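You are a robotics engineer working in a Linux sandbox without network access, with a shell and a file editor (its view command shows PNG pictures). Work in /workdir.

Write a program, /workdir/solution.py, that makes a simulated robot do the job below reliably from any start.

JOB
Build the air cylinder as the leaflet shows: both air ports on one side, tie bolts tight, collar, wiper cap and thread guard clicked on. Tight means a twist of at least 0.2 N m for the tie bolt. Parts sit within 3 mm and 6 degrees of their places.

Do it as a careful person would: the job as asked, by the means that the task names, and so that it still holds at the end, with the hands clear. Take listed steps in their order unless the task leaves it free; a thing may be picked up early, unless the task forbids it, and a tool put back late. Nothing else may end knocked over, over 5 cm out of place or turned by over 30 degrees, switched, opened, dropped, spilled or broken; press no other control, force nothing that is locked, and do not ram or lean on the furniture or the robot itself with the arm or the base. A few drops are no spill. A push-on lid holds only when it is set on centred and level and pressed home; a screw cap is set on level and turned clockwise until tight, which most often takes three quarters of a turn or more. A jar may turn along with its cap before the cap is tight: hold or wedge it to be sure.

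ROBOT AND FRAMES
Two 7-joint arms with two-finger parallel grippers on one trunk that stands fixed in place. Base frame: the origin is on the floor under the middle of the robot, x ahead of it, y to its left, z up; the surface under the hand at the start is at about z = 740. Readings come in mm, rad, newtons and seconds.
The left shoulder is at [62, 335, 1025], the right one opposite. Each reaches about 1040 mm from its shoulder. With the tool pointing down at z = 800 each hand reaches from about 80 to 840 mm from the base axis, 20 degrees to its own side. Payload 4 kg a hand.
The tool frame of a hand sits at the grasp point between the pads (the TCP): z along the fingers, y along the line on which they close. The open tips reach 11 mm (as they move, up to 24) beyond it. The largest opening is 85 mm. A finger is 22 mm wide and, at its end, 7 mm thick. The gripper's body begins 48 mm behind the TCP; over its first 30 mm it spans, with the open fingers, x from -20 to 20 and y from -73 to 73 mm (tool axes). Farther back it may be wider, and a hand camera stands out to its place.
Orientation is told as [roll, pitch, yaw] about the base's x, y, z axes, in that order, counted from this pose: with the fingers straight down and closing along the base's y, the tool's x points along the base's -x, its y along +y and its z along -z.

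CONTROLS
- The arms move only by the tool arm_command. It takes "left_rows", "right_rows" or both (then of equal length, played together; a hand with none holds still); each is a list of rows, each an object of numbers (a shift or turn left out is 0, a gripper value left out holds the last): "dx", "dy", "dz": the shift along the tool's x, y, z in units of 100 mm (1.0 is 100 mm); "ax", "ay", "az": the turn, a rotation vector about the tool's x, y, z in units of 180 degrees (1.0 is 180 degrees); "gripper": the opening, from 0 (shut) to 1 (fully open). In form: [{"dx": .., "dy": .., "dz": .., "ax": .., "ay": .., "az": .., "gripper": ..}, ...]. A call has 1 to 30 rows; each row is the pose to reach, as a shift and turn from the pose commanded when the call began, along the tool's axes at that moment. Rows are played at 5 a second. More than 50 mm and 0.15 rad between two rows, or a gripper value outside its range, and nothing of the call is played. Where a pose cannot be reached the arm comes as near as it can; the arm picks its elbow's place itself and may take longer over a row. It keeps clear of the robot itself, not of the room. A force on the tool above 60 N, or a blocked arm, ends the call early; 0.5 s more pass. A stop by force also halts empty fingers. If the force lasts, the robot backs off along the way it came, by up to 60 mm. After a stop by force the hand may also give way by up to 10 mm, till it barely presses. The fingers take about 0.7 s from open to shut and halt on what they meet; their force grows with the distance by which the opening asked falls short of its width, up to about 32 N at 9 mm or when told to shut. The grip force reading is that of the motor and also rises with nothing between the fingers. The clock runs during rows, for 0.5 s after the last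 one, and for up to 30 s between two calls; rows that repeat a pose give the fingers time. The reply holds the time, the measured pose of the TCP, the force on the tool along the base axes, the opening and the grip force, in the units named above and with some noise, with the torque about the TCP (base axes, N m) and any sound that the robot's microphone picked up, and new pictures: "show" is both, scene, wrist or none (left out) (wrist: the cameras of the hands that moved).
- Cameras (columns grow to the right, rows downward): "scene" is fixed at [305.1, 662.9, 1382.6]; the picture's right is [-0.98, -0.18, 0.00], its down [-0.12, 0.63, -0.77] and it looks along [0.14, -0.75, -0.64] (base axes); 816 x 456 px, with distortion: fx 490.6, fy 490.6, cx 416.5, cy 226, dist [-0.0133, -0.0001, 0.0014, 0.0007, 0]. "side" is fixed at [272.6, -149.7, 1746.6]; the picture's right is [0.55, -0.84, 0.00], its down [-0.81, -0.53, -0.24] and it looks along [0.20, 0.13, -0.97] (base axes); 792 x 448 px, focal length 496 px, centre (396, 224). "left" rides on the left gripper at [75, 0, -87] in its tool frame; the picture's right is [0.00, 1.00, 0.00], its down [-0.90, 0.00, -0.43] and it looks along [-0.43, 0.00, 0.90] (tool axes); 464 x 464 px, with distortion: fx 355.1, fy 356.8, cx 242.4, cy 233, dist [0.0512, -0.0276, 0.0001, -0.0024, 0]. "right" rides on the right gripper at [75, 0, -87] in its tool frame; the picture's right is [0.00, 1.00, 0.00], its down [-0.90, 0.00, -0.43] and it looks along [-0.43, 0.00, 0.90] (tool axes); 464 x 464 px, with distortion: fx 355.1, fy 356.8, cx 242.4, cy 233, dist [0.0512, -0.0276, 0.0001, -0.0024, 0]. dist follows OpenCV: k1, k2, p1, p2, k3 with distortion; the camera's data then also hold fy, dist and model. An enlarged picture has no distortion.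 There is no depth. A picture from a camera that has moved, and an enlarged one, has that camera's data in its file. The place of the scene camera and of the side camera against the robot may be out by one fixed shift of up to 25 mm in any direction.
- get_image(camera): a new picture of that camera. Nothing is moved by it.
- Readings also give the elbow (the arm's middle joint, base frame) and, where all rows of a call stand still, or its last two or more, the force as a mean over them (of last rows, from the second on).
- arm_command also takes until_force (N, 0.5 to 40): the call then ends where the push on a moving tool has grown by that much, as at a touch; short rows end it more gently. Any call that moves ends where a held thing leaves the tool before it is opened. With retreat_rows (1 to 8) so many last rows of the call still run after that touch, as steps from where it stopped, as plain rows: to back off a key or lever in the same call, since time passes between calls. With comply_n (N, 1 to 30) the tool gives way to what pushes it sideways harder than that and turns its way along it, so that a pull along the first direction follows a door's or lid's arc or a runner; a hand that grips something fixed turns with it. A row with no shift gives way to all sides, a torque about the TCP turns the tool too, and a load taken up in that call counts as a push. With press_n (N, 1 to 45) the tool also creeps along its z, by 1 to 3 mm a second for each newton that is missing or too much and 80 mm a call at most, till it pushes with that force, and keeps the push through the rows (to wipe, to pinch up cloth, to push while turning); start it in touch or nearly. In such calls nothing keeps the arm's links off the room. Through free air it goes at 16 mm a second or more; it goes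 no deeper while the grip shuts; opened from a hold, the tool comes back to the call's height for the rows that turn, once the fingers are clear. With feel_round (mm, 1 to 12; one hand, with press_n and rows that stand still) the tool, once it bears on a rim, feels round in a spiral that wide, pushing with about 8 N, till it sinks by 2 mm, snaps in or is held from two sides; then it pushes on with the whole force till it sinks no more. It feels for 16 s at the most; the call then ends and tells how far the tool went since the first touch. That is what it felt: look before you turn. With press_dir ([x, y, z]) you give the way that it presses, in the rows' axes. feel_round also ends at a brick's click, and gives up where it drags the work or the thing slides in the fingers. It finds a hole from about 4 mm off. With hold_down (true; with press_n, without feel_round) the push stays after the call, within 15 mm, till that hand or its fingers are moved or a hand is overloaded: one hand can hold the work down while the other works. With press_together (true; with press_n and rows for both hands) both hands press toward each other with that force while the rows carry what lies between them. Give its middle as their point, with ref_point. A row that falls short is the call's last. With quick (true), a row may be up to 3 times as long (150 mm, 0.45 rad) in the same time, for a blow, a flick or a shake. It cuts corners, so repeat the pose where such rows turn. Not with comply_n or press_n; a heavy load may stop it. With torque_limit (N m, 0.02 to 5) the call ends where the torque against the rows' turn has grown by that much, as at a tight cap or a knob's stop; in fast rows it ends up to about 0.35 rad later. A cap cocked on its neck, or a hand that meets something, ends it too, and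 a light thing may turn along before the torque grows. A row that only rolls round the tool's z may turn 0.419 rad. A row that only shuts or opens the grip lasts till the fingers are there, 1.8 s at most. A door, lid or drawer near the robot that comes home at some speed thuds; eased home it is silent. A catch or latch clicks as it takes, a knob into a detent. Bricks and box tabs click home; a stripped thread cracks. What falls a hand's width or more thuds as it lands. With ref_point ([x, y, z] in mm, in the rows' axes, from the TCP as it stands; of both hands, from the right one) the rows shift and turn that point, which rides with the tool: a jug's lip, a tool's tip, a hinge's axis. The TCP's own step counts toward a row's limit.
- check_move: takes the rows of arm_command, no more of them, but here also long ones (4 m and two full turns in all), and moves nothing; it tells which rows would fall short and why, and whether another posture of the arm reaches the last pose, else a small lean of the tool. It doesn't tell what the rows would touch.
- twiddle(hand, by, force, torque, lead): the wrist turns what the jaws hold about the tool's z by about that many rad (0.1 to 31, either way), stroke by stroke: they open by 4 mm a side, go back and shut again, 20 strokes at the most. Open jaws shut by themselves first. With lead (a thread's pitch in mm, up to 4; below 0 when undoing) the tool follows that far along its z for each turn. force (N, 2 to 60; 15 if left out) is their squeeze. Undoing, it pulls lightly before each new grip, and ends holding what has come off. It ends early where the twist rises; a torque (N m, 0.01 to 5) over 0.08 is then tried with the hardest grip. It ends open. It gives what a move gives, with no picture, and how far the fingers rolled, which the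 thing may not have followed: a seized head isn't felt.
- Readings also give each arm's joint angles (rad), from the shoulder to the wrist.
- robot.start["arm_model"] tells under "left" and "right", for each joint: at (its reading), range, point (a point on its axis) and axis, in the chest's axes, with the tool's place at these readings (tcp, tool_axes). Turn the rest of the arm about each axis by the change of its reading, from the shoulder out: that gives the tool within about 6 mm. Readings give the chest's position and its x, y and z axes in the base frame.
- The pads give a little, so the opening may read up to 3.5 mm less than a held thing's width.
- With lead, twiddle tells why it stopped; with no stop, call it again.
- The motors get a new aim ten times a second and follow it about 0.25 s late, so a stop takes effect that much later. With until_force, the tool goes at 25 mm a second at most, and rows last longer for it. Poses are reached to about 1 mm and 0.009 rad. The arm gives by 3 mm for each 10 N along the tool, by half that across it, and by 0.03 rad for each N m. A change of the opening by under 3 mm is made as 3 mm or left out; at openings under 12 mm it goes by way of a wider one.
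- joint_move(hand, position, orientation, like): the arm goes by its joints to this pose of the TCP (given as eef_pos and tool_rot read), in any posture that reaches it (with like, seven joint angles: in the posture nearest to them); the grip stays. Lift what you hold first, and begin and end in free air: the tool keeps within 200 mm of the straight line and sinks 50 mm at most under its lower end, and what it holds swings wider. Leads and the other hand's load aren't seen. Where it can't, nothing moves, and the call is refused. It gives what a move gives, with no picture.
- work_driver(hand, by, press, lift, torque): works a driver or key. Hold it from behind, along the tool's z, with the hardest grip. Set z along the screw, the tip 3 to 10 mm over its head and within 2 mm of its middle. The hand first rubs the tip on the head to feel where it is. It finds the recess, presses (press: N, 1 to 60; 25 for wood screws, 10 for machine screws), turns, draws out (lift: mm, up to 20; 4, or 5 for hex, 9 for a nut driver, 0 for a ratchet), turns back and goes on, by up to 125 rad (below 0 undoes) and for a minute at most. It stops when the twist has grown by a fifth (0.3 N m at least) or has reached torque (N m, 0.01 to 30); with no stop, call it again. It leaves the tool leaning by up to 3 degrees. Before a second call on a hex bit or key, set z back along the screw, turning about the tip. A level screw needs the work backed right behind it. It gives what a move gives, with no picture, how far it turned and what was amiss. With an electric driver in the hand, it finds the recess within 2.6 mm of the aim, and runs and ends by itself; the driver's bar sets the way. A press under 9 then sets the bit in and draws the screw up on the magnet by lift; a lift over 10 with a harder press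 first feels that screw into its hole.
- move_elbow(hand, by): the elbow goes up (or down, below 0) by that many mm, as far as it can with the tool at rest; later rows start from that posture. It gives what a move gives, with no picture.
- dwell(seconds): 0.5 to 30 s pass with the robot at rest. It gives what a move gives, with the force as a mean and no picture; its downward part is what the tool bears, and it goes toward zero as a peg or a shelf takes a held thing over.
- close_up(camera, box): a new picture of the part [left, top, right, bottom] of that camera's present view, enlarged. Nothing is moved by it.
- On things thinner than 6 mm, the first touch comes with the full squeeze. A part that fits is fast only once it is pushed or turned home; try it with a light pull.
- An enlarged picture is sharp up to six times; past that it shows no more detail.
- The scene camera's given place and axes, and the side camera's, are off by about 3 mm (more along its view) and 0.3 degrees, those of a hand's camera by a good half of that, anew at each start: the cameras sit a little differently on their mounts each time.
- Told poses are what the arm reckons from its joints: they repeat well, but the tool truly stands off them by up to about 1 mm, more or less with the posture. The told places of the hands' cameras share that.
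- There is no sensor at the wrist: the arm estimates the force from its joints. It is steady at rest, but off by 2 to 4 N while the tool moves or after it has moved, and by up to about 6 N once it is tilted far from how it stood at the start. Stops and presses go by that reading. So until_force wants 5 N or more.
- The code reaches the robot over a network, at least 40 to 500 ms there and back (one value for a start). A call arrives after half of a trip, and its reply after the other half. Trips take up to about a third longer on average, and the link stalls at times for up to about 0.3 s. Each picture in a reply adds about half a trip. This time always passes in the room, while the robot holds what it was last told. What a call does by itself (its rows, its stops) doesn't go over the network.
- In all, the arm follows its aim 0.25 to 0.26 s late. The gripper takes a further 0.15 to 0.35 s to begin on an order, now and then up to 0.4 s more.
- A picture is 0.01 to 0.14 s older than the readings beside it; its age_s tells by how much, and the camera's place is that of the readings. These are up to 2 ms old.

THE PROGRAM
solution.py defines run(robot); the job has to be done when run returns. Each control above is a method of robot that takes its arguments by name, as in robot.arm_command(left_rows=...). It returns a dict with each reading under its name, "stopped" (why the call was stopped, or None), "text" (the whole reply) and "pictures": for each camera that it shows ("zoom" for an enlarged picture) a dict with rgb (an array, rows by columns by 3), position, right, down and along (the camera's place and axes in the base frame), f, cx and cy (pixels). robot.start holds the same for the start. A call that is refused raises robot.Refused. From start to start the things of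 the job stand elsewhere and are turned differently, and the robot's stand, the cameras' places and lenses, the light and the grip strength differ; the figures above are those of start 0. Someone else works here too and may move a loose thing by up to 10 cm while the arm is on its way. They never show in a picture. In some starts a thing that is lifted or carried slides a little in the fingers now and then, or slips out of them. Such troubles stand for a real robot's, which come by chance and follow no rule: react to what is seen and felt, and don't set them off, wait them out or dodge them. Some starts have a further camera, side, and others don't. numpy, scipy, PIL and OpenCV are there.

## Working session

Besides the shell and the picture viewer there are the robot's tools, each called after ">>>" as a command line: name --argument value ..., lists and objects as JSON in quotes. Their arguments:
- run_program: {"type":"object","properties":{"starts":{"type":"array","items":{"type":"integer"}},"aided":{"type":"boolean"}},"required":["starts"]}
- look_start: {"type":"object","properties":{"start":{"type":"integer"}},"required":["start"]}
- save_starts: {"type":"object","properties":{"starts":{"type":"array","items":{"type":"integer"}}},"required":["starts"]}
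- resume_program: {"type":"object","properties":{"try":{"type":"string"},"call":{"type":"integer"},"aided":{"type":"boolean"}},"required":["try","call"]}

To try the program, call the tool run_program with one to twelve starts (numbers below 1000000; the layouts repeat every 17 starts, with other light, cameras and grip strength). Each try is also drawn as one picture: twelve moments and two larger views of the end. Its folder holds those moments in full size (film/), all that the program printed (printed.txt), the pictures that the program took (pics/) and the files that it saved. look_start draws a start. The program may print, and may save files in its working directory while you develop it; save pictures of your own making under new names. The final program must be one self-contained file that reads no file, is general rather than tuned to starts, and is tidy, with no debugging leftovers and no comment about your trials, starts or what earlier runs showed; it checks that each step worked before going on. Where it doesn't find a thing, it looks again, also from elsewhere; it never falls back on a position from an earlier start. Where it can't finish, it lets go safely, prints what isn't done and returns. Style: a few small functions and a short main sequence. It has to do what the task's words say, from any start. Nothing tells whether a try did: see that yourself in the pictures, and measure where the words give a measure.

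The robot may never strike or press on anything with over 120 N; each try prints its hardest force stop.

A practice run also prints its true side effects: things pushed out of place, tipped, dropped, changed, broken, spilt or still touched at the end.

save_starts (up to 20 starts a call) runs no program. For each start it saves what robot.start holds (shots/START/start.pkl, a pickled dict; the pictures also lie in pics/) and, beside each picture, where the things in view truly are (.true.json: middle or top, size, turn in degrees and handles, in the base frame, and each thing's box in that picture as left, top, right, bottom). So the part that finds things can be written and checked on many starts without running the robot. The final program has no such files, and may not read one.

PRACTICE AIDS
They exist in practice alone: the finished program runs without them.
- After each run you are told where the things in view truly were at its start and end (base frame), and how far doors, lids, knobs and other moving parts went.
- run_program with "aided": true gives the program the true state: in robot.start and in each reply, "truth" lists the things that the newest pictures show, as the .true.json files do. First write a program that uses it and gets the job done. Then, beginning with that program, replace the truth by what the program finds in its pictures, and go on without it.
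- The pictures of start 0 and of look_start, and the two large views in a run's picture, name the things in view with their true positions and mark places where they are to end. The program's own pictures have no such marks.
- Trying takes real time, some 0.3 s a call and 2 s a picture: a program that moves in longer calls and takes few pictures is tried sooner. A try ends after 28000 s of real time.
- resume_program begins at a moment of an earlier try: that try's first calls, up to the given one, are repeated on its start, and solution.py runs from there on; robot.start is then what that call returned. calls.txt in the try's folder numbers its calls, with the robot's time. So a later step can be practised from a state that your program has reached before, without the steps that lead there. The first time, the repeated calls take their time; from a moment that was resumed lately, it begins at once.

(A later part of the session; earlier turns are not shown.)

```bash
cd /workdir && wc -l src/*.py && cat src/a_geometry.py src/b_view.py
```

```text
  226 src/a_geometry.py
  167 src/b_view.py
  210 src/c_find.py
  213 src/d_bench.py
  200 src/e_arm.py
  220 src/f_plan.py
  276 src/g_moves.py
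  232 src/h_job.py
 1744 total
"""Assembles the air cylinder of the leaflet with two arms and their hand cameras.

Parts are found and measured by fitting their known outlines to the pictures. Grasps and paths
are chosen against a height map of the bench. Lengths are in mm, angles in rad; a pose is a
point and a rotation matrix, and the point of a part is the middle of its underside.
"""
from dataclasses import dataclass, replace
from functools import lru_cache
from itertools import product

import cv2
import numpy as np
from scipy.optimize import least_squares
from scipy.spatial.transform import Rotation

TABLE = 740.0
LEVEL = np.eye(3)
UP = np.array([0.0, 0.0, 1.0])
DOWN = np.diag([-1.0, 1.0, -1.0])
SPINS = np.radians(np.arange(0, 360, 15))


class Trouble(Exception):
    """A step did not work out."""


# ---------------------------------------------------------------- geometry

def turn(vector):
    return Rotation.from_rotvec(vector).as_matrix()


def rz(angle):
    c, s = np.cos(angle), np.sin(angle)
    return np.array([[c, -s, 0], [s, c, 0], [0, 0, 1]])


def ry(angle):
    c, s = np.cos(angle), np.sin(angle)
    return np.array([[c, 0, s], [0, 1, 0], [-s, 0, c]])


def tool(yaw, lean=0.0):
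    """Fingers down, leaning about their closing line so that the camera comes lower."""
    return rz(yaw) @ ry(-lean) @ DOWN


def unit(v):
    return v / (np.linalg.norm(v, axis=-1, keepdims=True) + 1e-9)


def gap(a, b):
    """Distance as seen from above."""
    return np.linalg.norm((np.asarray(a) - b)[..., :2], axis=-1)


def within(area, P):
    """Whether points lie over an area, given as its x range and its y range."""
    low, high = np.transpose(area)
    return ((P[..., :2] > low) & (P[..., :2] < high)).all(-1)


def heading(Q):
    return np.arctan2(Q[1, 0], Q[0, 0])


def tilt(Q):
    return np.arccos(np.clip(Q[2, 2], -1, 1))


def along(axis):
    """A frame with this z axis and a level y axis."""
    return rz(np.arctan2(axis[1], axis[0])) @ ry(np.arccos(np.clip(unit(axis)[2], -1, 1)))


def circle(r, z=0.0, n=16):
    a = np.linspace(0, 2 * np.pi, n, endpoint=False)
    return np.c_[r * np.cos(a), r * np.sin(a), np.full(n, z)]


def drum(r, low, high):
    return np.vstack([circle(r, low), circle(r, high)])


def box(xs, ys, zs, step=np.inf):
    """Corners of a box, or points about `step` apart on its faces."""
    axes = [np.linspace(a, b, max(2, int(np.ceil(abs(b - a) / step)) + 1)) for a, b in (xs, ys, zs)]
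    P = np.array(list(product(*axes)))
    return P[((P == P.min(0)) | (P == P.max(0))).any(1)]


# ---------------------------------------------------------------- the parts

class Shape:
    """A turned profile (radius, height), on a square plate with four bolt holes if `plate` is its top."""

    def __init__(self, profile, face, colour, hulls=None, plate=None, light=(-0.5, 9)):
        self.profile, self.plate = np.array(profile, float), plate
        self.radius, self.height = self.profile.max(0)
        self.face, self.colour, self.light = face, colour, light
        self.hulls = hulls or [drum(self.radius, 0, self.height)]
        self.middle = self.height / 2 * UP
        section = np.zeros((int(self.height * 10) + 3, int(self.radius * 10) + 3), np.uint8)
        cv2.fillPoly(section, [np.round(self.profile * 10).astype(np.int32)], 1)
        self.section = cv2.erode(section, np.ones((3, 3)))

    def edges(self, eye):
        """Points and tangents of the edges that are seen from `eye`, in the part's own frame."""
        curves = []

        def hoop(r, z, middle=(0, 0, 0)):
            P = circle(r, z, int(16 + 2.5 * r))
            curves.append((P + middle, unit(np.cross(UP, P))))

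        def line(a, b):
            steps = np.linspace(0, 1, int(np.linalg.norm(b - a) / 2) + 3)[1:-1, None]
            curves.append((a + steps * (b - a), 0 * steps + unit(b - a)))

        for (r, z), (r2, z2) in zip(self.profile, np.roll(self.profile, -1, 0)):
            if r > 0 and (self.plate is None or z >= self.plate):
                hoop(r, z)
            if r == r2 and z2 > z + 2 and gap(eye, 0) > r > 0:
                for side in (-1, 1):
                    Q = rz(np.arctan2(eye[1], eye[0]) + side * np.arccos(r / gap(eye, 0)))
                    line(Q @ [r, 0, z], Q @ [r, 0, z2])
        for k in range(4 if self.plate else 0):
            Q = rz(k * np.pi / 2)
            line(Q @ [39.8, -39.8, self.plate], Q @ [39.8, 39.8, self.plate])
            hoop(4.7, self.plate, Q @ HOLE)
            hoop(3.2, self.plate - 1.5, Q @ HOLE)
        P, T = map(np.vstack, zip(*curves))
        steps = np.geomspace(0.4, max(self.height, 2 * self.radius), 50)[:, None]
        X = P[:, None] + unit(eye - P)[:, None] * steps
        i, j = np.round(X[..., 2] * 10).astype(int), np.round(gap(X, 0) * 10).astype(int)
        inside = (i >= 0) & (i < self.section.shape[0]) & (j < self.section.shape[1])
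        seen = ~(self.section[i * inside, j * inside] * inside).any(1)
        return P[seen], T[seen]


def ring(outer, bore, height, colour, bevel=1.0, bore_bevel=1.0, **looks):
    a, b, c, d = bore / 2, outer / 2, bore_bevel, bevel
    profile = [(a + c, 0), (b - d, 0), (b, d), (b, height - d), (b - d, height), (a + c, height), (a, height - c), (a, c)]
    return Shape(profile, (a, b, height - 0.5), colour, **looks)


HOLE = np.array([30.0, 30.0, 0.0])
METAL = (0.02, -0.03)
KNOB = Shape([(0, 133), (7.2, 133), (7.2, 147), (12.65, 147), (12.65, 159.1), (11.45, 160.2), (0, 160.2)], (0, 11.4, 160), METAL,
             hulls=[drum(12.7, 133, 160.2)], light=(-9, 0.3))
THREAD = Shape([(0, 0), (2.9, 0.2), (2.95, 16), (3, 133), (0, 133)], (0, 3, 16), METAL)  # its two ends, without the flanks
# face: inner radius, outer radius and height of what shows from above; colour: log red/green, log blue/green;
# light: the range of its log brightness against the bench.
SHAPES = {
    'base': Shape([(0, 34), (24.6, 34), (24.6, 38.8), (23.4, 40), (12, 40), (12, 44), (11, 45), (9.7, 45), (8.5, 43.8),
                   (8.5, 21), (0, 21)], (26, 38, 34), METAL, plate=34,
                  hulls=[box((-40, 40), (-60, 60), (0, 10), 12), box((-40, 40), (-40, 40), (0, 34)), drum(25, 34, 40),
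                         drum(12, 40, 45), box((40, 56), (-8, 8), (12, 30))]),
    'barrel seal': ring(57, 50, 4, (0.29, 0.42), 0.9, 1.1),
    'bumper ring': ring(40, 25, 8, (0.32, -0.65)),
    'piston rod': Shape([(0, 0), (7, 0), (8, 1), (8, 24), (24, 24), (24, 28.5), (23.5, 29), (12, 29), (12, 64), (10.5, 65.5),
                         (8, 65.5), (8, 159.5), (5.8, 161), (5.8, 175), (4.8, 176), (0, 176)], (13, 24, 28), METAL,
                        hulls=[drum(24, 24, 29), drum(12, 0, 65), drum(8, 65, 160), drum(6, 160, 176)]),
    'piston seal': Shape([(13.5, 0), (24, 0), (24.4, 0.8), (23, 4.5), (24.4, 8.2), (24, 9), (16.8, 7), (15, 9), (13.5, 9),
                          (12.5, 8), (12.5, 1)], (12.5, 24.4, 8.5), (-0.44, 0.37)),
    'guide ring': ring(48.8, 25, 10, METAL, 0.9),
    'magnet ring': ring(47, 25, 8, (0.29, -0.16), light=(-0.7, 0.35)),
    'piston disc': ring(48.3, 16.8, 8, METAL, 1.1),
    'collar': ring(28, 16.8, 11, (0.17, -0.56), 0.8),
    'barrel': ring(57, 50, 96, METAL, 0.2, 1.4),
    'stepped seal': Shape([(20.5, 0), (23, 0), (24.5, 1.5), (24.5, 6), (28.5, 6), (28.5, 8.5), (28, 9), (21.5, 9), (20.5, 8)],
                          (20.5, 28.5, 8.5), (-0.57, -0.37)),
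    'head': Shape([(16.9, 26), (16.9, 37.7), (16.6, 38), (12.8, 38), (12, 37.2), (12, 18), (8.5, 18), (8.5, 0), (16.9, 0)],
                  (19, 38, 26), METAL, plate=26,
                  hulls=[box((-40, 40), (-40, 40), (0, 26), 12), drum(17, 26, 38), box((40, 56), (-8, 8), (6, 24))]),
    'tie bolt': Shape([(0, 0), (2.5, 0), (3, 0.5), (3, 16), (3, 133), *KNOB.profile[1:]], KNOB.face, METAL,
                      hulls=[drum(3, 0, 133), *KNOB.hulls], light=(-9, -0.1)),
    'guide bush': ring(23.2, 16.8, 26, (0.26, -0.4), 0.8, 0.8),
    'wiper cap': Shape([(15.5, 0), (16.2, 0.7), (16.2, 11), (14.2, 13), (8.4, 13), (8.4, 10), (13, 10), (13, 0)],
                       (8.4, 16, 12), (-0.65, -0.02)),
    'thread guard': Shape([(0, 15), (6, 15), (6, 0.8), (6.8, 0), (8.6, 0), (9.5, 0.9), (9.5, 16.2), (8, 17.7), (0, 17.7)],
                          (0, 9.4, 16.5), (0.9, 0.0)),
}


@dataclass(eq=False)
class Part:
    """A part and its pose; the x axis of the base and of the head points to the air port."""
    name: str
    at: np.ndarray
    Q: np.ndarray

    @property
    def shape(self):
        return SHAPES[self.name]

    @property
    def upright(self):
        return tilt(self.Q) < 0.2

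    @property
    def gauge(self):
        """The shape by which it is measured; of a standing bolt little shows but the knob."""
        return KNOB if self.name == 'tie bolt' and self.upright else self.shape

    @property
    def middle(self):
        return self.point(self.shape.middle)

    def point(self, local):
        return self.at + np.asarray(local, float) @ self.Q.T

    def solids(self):
        return [self.point(hull) for hull in self.shape.hulls]

    def raised(self, height):
        return Part(self.name, self.at + height * UP, self.Q)

    def reverse(self):
        """Takes the other end for its underside."""
        self.at, self.Q = self.point(2 * self.shape.middle), self.Q @ DOWN

    def showpiece(self):
        """Points round that portion of the part by which it is measured."""
        if self.shape.plate:
            return self.point(box((-40, 40), (-40, 40), (self.shape.plate, self.shape.height)))
        return self.point(np.vstack(self.gauge.hulls))


# ---------------------------------------------------------------- pictures

def edge_field(image, blur):
    """Edge strength (0 to 1) with the direction of the edge's normal as a doubled complex angle."""
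    soft = cv2.GaussianBlur(image, (0, 0), blur)
    g = cv2.Sobel(soft, -1, 1, 0) + 1j * cv2.Sobel(soft, -1, 0, 1)
    return (g * g).sum(2) / (np.linalg.norm(g, axis=2) + 20) ** 2


class View:
    """A picture with its camera.

    `hidden` marks the pixels that nearer things cover; `layers` are the pictures whose edges count.
    """

    def __init__(self, picture, correction=np.zeros(6), grey=None):
        self.told = picture
        axes = np.array([picture['right'], picture['down'], picture['along']]).T
        self.eye = picture['position'] + axes @ correction[:3]
        self.axes = axes @ turn(correction[3:] / 100)
        self.focal = np.array([picture['f'], picture.get('fy', picture['f'])])
        self.centre = np.array([picture['cx'], picture['cy']])
        self.dist = np.array(picture.get('dist', np.zeros(5)), float)
        self.rgb = picture['rgb'].astype(np.float32)
        self.soft = cv2.GaussianBlur(self.rgb, (0, 0), 0.8)
        self.hidden, self.hand = np.zeros((2, *self.rgb.shape[:2]), np.uint8)
        self.grey = np.log(np.median(self.rgb[:len(self.rgb) * 2 // 3:4, ::4], (0, 1)) + 10) if grey is None else grey
        self.layers, self.fields, self.plans = [self.rgb], {}, {}

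    def field(self, blur):
        if blur not in self.fields:
            self.fields[blur] = np.mean([edge_field(layer, blur) for layer in self.layers], 0)
        return self.fields[blur]

    def depth(self, P):
        return (P - self.eye) @ self.axes[:, 2]

    def project(self, P):
        d = (P - self.eye) @ self.axes
        x, y = np.moveaxis(np.clip(d[..., :2] / np.maximum(d[..., 2:], 1), -1.5, 1.5), -1, 0)
        k1, k2, p1, p2 = self.dist[:4]
        r2 = x * x + y * y
        s = 1 + k1 * r2 + k2 * r2 * r2 + 2 * p1 * y + 2 * p2 * x
        return np.stack([x * s + p2 * r2, y * s + p1 * r2], -1) * self.focal + self.centre

    def ray(self, uv):
        xy = cv2.undistortPoints(((np.reshape(uv, (-1, 1, 2)) - self.centre) / self.focal), np.eye(3), self.dist)[:, 0]
        return unit(np.c_[xy, np.ones(len(xy))] @ self.axes.T)

    def hide(self, solids):
        for solid in solids:
            solid = solid[self.depth(solid) > 10]
            if len(solid) > 2:
                cv2.fillConvexPoly(self.hidden, cv2.convexHull(self.project(solid).astype(np.int32)), 1)
        return self

    def hide_hand(self, solids):
        """Hides the pads, and what is black where the rest of the hand may be."""
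        light = np.log(self.soft + 10).max(2) - self.grey.max()
        self.hide(solids[4:]).hidden &= cv2.dilate((light < -0.55).astype(np.uint8), np.ones((9, 9)))
        self.hand = self.hide(solids[:4]).hidden.copy()
        return self

    def hide_only(self, solids):
        self.hidden = self.hand.copy()
        return self.hide(solids)

    def sample(self, image, uv, blank=0):
        """The image's nearest pixels; `blank` outside the picture and where it is hidden."""
        u, v = np.moveaxis(np.rint(uv).astype(int), -1, 0)
        height, width = self.hidden.shape
        cu, cv = u.clip(2, width - 3), v.clip(2, height - 3)
        return np.where((cu == u) & (cv == v) & (self.hidden[cv, cu] == 0), image[cv, cu], blank)

    def shows(self, P):
        return self.sample(self.hidden, self.project(P), 1) == 0

    def tints(self, rgb):
        """Log red/green, log blue/green and log brightness, against the picture's median."""
        c = np.log(rgb + 10) - self.grey
        return np.stack([c[..., 0] - c[..., 1], c[..., 2] - c[..., 1], c.max(-1)], -1)

    def colours(self, P):
        """The tints at those of the points that are visible."""
        u, v = np.rint(self.project(P[self.shows(P)])).astype(int).T
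        return self.tints(self.rgb[v, u]) if len(u) else np.zeros((1, 3))

    def plan(self, height, area, pixel):
        """The edge field of a level plane over `area` (x range, y range), as seen from straight above."""
        if height not in self.plans:
            x, y = np.meshgrid(np.arange(*area[0], pixel), np.arange(*area[1], pixel))
            uv = self.project(np.dstack([x, y, np.full(x.shape, height)])).astype(np.float32)
            self.plans = {height: (x, y, uv, edge_field(cv2.remap(self.rgb, uv[..., 0], uv[..., 1], cv2.INTER_LINEAR), 0.8))}
        return self.plans[height]

    def outline(self, shape, at, Q):
        """The visible edge points of a shape, with their pixels and their normals in the picture."""
        P, T = shape.edges(np.linalg.solve(Q, self.eye - at))
        P, T = at + P @ Q.T, T @ Q.T
        P, T = P[self.shows(P)], T[self.shows(P)]
        uv = self.project(P)
        return P, uv, unit(self.project(P + 0.1 * T) - uv)[:, ::-1] * [-1, 1]

    def scores(self, outline, shifts, step, share=1):
        """How well an outline lies on edges after each of these shifts, which are `step` apart."""
        P, uv, normal = outline
        moves = np.stack([self.project(P + share * way) - uv for way in LEVEL])
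        blur = round(max(0.7, 0.8 * step * self.focal[0] / self.depth(P).mean()), 1)
        return (self.sample(self.field(blur), uv + np.tensordot(shifts, moves, 1)) * (normal @ [1, -1j]) ** 2).real.mean(1)

    def search(self, shape, at, Q, reach, pivot=np.inf):
        """The best level shift of an outline within `reach`, and its score. A pivot height stays put."""
        P, *_ = outline = self.outline(shape, at, Q)
        if len(P) < 20:
            return at, 0.0
        step = max(0.3, 0.7 * self.depth(P).mean() / self.focal[0], reach / 25)
        ticks = np.arange(-reach, reach + step / 2, step)
        shifts = np.array(list(product(ticks, ticks, [0])))
        scores = self.scores(outline, shifts, step, 1 - (P - at) @ Q[:, 2:] / pivot)
        return at + shifts[scores.argmax()], scores.max()

    def pull(self, uv, normal, spread):
        """How far along their normals the nearest edges lie from these pixels, and how clear they are."""
        d = np.arange(-np.ceil(3 * spread) - 1, np.ceil(3 * spread) + 1.1, 0.5)
        X = (uv[:, None] + normal[:, None] * d[:, None]).astype(np.float32)
        strips = cv2.remap(self.soft, X[..., 0], X[..., 1], cv2.INTER_LINEAR, borderMode=cv2.BORDER_REPLICATE)
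        slope = np.linalg.norm(np.gradient(strips, d, axis=1), axis=2)
        bell = np.exp(-0.5 * (d / spread) ** 2)
        weight = slope * slope / (slope + 6) * bell + 1e-9
        return weight @ d / weight.sum(1), weight.sum(1) / (weight.sum(1) + 2 * bell.sum())

    def fit(self, shape, at, Q, reach, play, deep=0, frame=LEVEL):
        """The pose near a guess, also up to `deep` along the line of sight, and its score."""
        sight, fits = unit(at + Q[:, 2] * shape.face[2] - self.eye), []
        for d in np.arange(-deep, deep + 1, 1.5):
            pose = self.search(shape, at + sight * d, Q, reach)[0], Q
            for spreads in ((6, 5, 4, 3, 3, 2), (2, 2, 1.5, 1.5, 1, 1, 1)):
                pose = refine([self], shape, *pose, play, spreads, frame)
            fits.append((*pose, self.search(shape, *pose, 0)[1]))
        return max(fits, key=lambda t: t[2] - 0.015 * gap(t[0], at))

    def in_sight(self, part):
        """The share of a part's edges that the picture can show."""
        return self.shows(part.point(part.gauge.edges((self.eye - part.at) @ part.Q)[0])).mean()


def refine(views, shape, at, Q, play, spreads, frame=LEVEL):
    """Settles an outline on the edges of the views. `play` is the expected error along the frame's axes and about them."""
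    outlines = [(view, *view.outline(shape, at, Q)) for view in views]
    outlines = [(view, P, normal) for view, P, _, normal in outlines if len(P) >= 20]
    if not outlines:
        return at, Q
    x, stiffness, middle = np.zeros(6), (np.array(play) + 1e-6) ** -2.0, outlines[0][1].mean(0)
    for spread in spreads:
        A, b = np.diag(stiffness), -x * stiffness
        for view, P, normal in outlines:
            arms = (P - middle) @ turn(frame @ x[3:]).T
            P = middle + frame @ x[:3] + arms
            uv = view.project(P)
            offset, weight = view.pull(uv, normal, spread)
            ways = [*frame.T, *(np.cross(axis, arms) for axis in frame.T)]
            J = np.array([((view.project(P + way / 1000) - uv) * normal).sum(1) * 1000 for way in ways])
            A, b = A + J * weight / 4 @ J.T, b + J * weight / 4 @ offset * 1.5
        x += np.linalg.solve(A, b)
    return middle + frame @ x[:3] + turn(frame @ x[3:]) @ (at - middle), turn(frame @ x[3:]) @ Q
```

```bash
cd /workdir && cat src/c_find.py
```

```text
# ---------------------------------------------------------------- finding parts

LONG = ('piston rod', 'barrel', 'tie bolt')
CUPS = ('wiper cap', 'thread guard')


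def hue_match(tints, shape):
    return 1 / (1 + (gap(tints, [*shape.colour, 0]) / (0.12 + 0.35 * np.linalg.norm(shape.colour))) ** 4)


def colour_match(view, part):
    """The share of the part's upper face that has the right colour and is evenly bright."""
    inner, outer, height = part.gauge.face
    height -= min(5, part.shape.height / 2) * (tilt(part.Q) > 0.6)
    radii = inner + min(2, (outer - inner) / 2), (inner + outer) / 2
    seen = view.colours(part.point(np.vstack([circle(r, height, 24) for r in radii])))
    light = np.median(seen[:, 2])
    plausible = part.gauge.light[0] < light < part.gauge.light[1]
    return plausible * np.mean(hue_match(seen, part.shape) / (1 + ((seen[:, 2] - light) / 0.55) ** 4))


def judge(view, part, reach):
    """How well the view shows the part within `reach` of this place (0 to 1), and the part moved there."""
    at, score = view.search(part.gauge, part.at, part.Q, reach)
    part = Part(part.name, at, part.Q)
    return score * colour_match(view, part) * np.sqrt(view.in_sight(part)), part


def best_sight(views, part, reach):
    return max((judge(view, part, reach) for view in views), key=lambda t: t[0])


def face_port(view, part):
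    """Turns a base or a head by quarter turns so that its x axis points to the brass and blue air port."""
    def evidence(Q):
        nut, collet = (view.colours(part.at + box((x, x + 3), (-4, 4), (z, z + 3), 2) @ Q.T) @ [1, -1, 0]
                       for x, z in ((43, part.shape.plate - 10), (51, part.shape.plate - 10)))
        return np.percentile(nut, 80) - np.percentile(collet, 20)
    part.Q = max((part.Q @ rz(k * np.pi / 2) for k in range(4)), key=evidence)
    return evidence(part.Q)


def dark_bore(view, part):
    """Near 1 for the through bore of the head, near 0 for the shallow socket of the base."""
    darkest = np.percentile(view.colours(part.point(np.vstack([circle(r, 25) for r in (2, 5, 8)])))[:, 2], 10)
    return 1 / (1 + np.exp((darkest + 0.75) / 0.1))


@lru_cache(None)
def stencils(name, pixel):
    """The outline of a part's upper face as kernels for an edge field, one for each heading worth trying."""
    shape = SHAPES[name]
    if shape.plate:
        P, T = shape.edges(1000 * UP)
        P, T = P[gap(P, 0) > 30], T[gap(P, 0) > 30]
    else:
        P = np.vstack([circle(r, 0, 90) for r in shape.face[:2] if r > 0])
        T = unit(np.cross(UP, P))
    half, kernels = int(gap(P, 0).max() / pixel) + 2, []
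    for yaw in np.radians(np.arange(0, 90, 5) if shape.plate else [0]):
        kernel = np.zeros((2 * half + 1,) * 2, complex)
        i, j, _ = (np.rint(P @ rz(yaw).T / pixel).astype(int).clip(-half, half) + half).T
        np.add.at(kernel, (j, i), -(T @ rz(yaw).T @ [1, 1j, 0]) ** 2 / len(P))
        kernels.append((yaw, kernel))
    return kernels


def upright_candidates(view, name, floor, area, most=4, pixel=1.25):
    """Places in `area` (x range, y range) where the part may stand at height `floor`, with their scores."""
    shape = SHAPES[name]
    area = tuple((max(low, middle - 320), min(high, middle + 320)) for (low, high), middle in zip(area, view.eye))
    if any(high - low < 60 for low, high in area):
        return []
    x, y, uv, field = view.plan(4 * round((floor + shape.face[2]) / 4), area, pixel)
    field = field * (view.sample(view.hidden, uv, 1) == 0)
    yaws, kernels = zip(*stencils(name, pixel))
    maps = np.array([cv2.filter2D(field.real, -1, k.real) + cv2.filter2D(field.imag, -1, k.imag) for k in kernels])
    best, found = maps.max(0), []
    for _ in range(5 * most):
        j, i = np.unravel_index(best.argmax(), best.shape)
        if best[j, i] < 0.05 or len(found) == most:
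            break
        cv2.circle(best, (i, j), int(0.6 * shape.face[1] / pixel), -1, -1)
        part = Part(name, np.array([x[j, i], y[j, i], floor]), rz(yaws[maps[:, j, i].argmax()]))
        if colour_match(view, part) > 0.2:
            score, part = judge(view, part, 2)
            if shape.plate:
                score *= np.clip(face_port(view, part), 0.5, 1)
            if shape.plate and floor == TABLE:
                score *= 1 - 0.6 * abs(dark_bore(view, part) - (name == 'head'))
            found.append((score, part))
    return found


def walls(shape):
    """The straight stretches of a profile, as radius, lower end and upper end."""
    return [(r, z, z2) for (r, z), (r2, z2) in zip(shape.profile, shape.profile[1:]) if r == r2 and z2 > z + 2]


def long_evidence(view, shape, at, axis):
    """For many places and axes of a long part: how well the edges show both of its flanks, and its rims."""
    flanks = np.array([(0.9 * r, z) for r, a, b in walls(shape) for z in np.arange(a + 2, b, 4)])
    rims = np.array([(r, z) for r, a, b in walls(shape) for z in (a, b)])
    across = unit(np.cross(axis, at - view.eye))
    course = (unit(view.project(at + shape.height * axis) - view.project(at)) @ [1, -1j])[:, None] ** 2

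    def edges(P, way):
        return (view.sample(view.field(1.0), view.project(at[:, None] + P[:, :1] * way[:, None] + P[:, 1:] * axis[:, None])) * course).real

    return (np.minimum(-edges(flanks, across), -edges(flanks, -across)).clip(0) @ np.sqrt(flanks[:, 0])
            + sum(edges(rims, side * np.cross(axis, across)) for side in (-1, 1)) @ np.sqrt(rims[:, 0]) / 2)


def along_edges(view, shape, area):
    """For each straight edge in the picture: the places and axes in which a long part on the table fits it best."""
    shaft, low, high = max(walls(shape), key=lambda wall: wall[2] - wall[1])
    segments, guesses = cv2.createLineSegmentDetector().detect(view.rgb.mean(2).astype(np.uint8))[0], []
    for ends in [] if segments is None else segments.reshape(-1, 2, 2).astype(float):
        first, last = view.ray(ends)
        sight, across = unit(first + last), unit(np.cross(first, last))
        distance = (view.eye[2] - TABLE - 30) / max(-sight[2], 0.1)
        if (not 0.2 * (high - low) < np.linalg.norm(last - first) * distance < 1.3 * shape.height
                or view.sample(view.hidden, ends.mean(0), 1) or not within(area, view.eye + distance * sight)):
            continue
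        angle = np.radians(np.arange(0, 360, 3))[:, None]
        axes = np.cos(angle) * sight + np.sin(angle) * unit(last - first)
        axes = axes[(axes[:, 2] > -0.4) & (abs(axes @ sight) < 0.9)]
        lift = (np.outer(gap(axes, 0), shape.profile[:, 0]) - np.outer(axes[:, 2], shape.profile[:, 1])).max(1)
        k, station, offset = np.array(list(product(range(len(axes)), np.arange(low, high, 3), np.linspace(-shaft, shaft, 5)))).T
        axis, lift = axes[k.astype(int)], lift[k.astype(int)]
        at = view.eye + offset[:, None] * across - station[:, None] * axis
        at += sight * ((TABLE + lift - at[:, 2]) / sight[2])[:, None]
        scores = long_evidence(view, shape, at, axis)
        best = np.argsort(-scores)[:1000]
        guesses.append((scores.max(), at[best], axis[best]))
    return sorted(guesses, key=lambda t: -t[0])[:8]


def long_guesses(views, name, area):
    """Rough poses in which a long part may lie or lean on the table, with their evidence."""
    guesses = []
    for _, at, axis in [guess for view in views for guess in along_edges(view, SHAPES[name], area)]:
        scores = sum(long_evidence(view, SHAPES[name], at, axis) for view in views)
        part = Part(name, at[scores.argmax()], along(axis[scores.argmax()]))
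        guesses.append((scores.max() / (0.5 + sum(view.in_sight(part) for view in views)), part))
    return guesses


def blobs(views, name, points):
    """Those three of the points at which the views most agree on the colour of a part, or on edges if it is grey."""
    shape, votes, seen, found = SHAPES[name], 0, 0.4, []
    for view in views:
        likeness = abs(view.field(1.0)) if shape.colour is METAL else hue_match(view.tints(view.soft), shape)
        spread, uv = 0.75 * shape.face[1] * view.focal[0] / (view.eye[2] - TABLE), view.project(points)
        votes = votes + np.sqrt(view.sample(cv2.GaussianBlur(likeness * (view.hidden == 0), (0, 0), spread), uv))
        seen = seen + (view.sample(view.hidden, uv, 1) == 0)
    votes = votes / seen
    for _ in range(3):
        found.append(points[votes.argmax()])
        votes[gap(points, found[-1]) < 50] = 0
    return found


def short_guesses(views, name, middle):
    """Rough poses, at any tilt, of a short part whose middle is near this point, with their evidence."""
    shape, guesses = SHAPES[name], []
    shifts = np.array(list(product(np.linspace(-12, 12, 11), repeat=3)))
    for slope in np.linspace(0, np.pi, 13)[:13 if name in CUPS else 7]:
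        for yaw, spin in product(np.linspace(0, 2 * np.pi, max(1, int(24 * np.sin(slope))), False), SPINS[:6 if shape.plate else 1]):
            Q = rz(yaw) @ ry(slope) @ rz(spin)
            outlines = [(view, view.outline(shape, middle - Q @ shape.middle, Q)) for view in views]
            scores = sum(view.scores([x[::len(P) // 90 + 1] for x in (P, *rest)], shifts, 1.6)
                         for view, (P, *rest) in outlines if len(P) >= 20) + 0 * shifts[:, 0]
            guesses.append((scores.max(), Part(name, middle + shifts[scores.argmax()] - Q @ shape.middle, Q)))
    return guesses


def agreement(views, part):
    """How well the views show the part (0 to 1), as far as they have it in sight."""
    return sum(judge(view, part, 1)[0] for view in views) / (sum(np.sqrt(view.in_sight(part)) for view in views) + 0.3)


def settled(views, guesses):
    """The best of these rough poses fitted to all views, with their scores, the best first."""
    found = []
    for _, part in sorted(guesses, key=lambda t: -t[0])[:16]:
        for spreads in ((4, 3, 3, 2, 2), (2, 1.5, 1.5, 1, 1, 1)):
            part.at, part.Q = refine(views, part.shape, part.at, part.Q, (3, 3, 3, 0.1, 0.1, 0.1), spreads)
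        found.append((agreement(views, part), part))
    return sorted(found, key=lambda t: -t[0])


def locate(views, corners, around, reach):
    """The level pose of a fixture, near `around`, in which its outline through `corners` fits the views best."""
    sides = [np.linspace(a, b, int(np.linalg.norm(b - a) / 14) + 3) for a, b in zip(corners, np.roll(corners, -1, 0))]
    P, T = np.vstack([side[1:-1] for side in sides]), np.vstack([unit(side[2:] - side[1:-1]) for side in sides])
    at, yaw = np.array(around, float), 0.0
    for reach, step, sweep, blur in ((reach, 6, 0.2, 3.0), (12, 1.5, 0.04, 1.0)):
        ticks = np.arange(-reach, reach + 1, step)
        places, yaws = at + list(product(ticks, ticks, [0])), yaw + np.linspace(-sweep, sweep, 9)
        scores = np.zeros((len(yaws), len(places)))
        for (k, angle), view in product(enumerate(yaws), views):
            X = P @ rz(angle).T
            tangent = unit(view.project(at + X + T @ rz(angle).T) - view.project(at + X)) @ [1, -1j]
            scores[k] -= (view.sample(view.field(blur), view.project(places[:, None] + X)) * tangent ** 2).real.mean(1)
        k, i = np.unravel_index(scores.argmax(), scores.shape)
        at, yaw = places[i], yaws[k]
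    return at, rz(yaw), scores.max()
```

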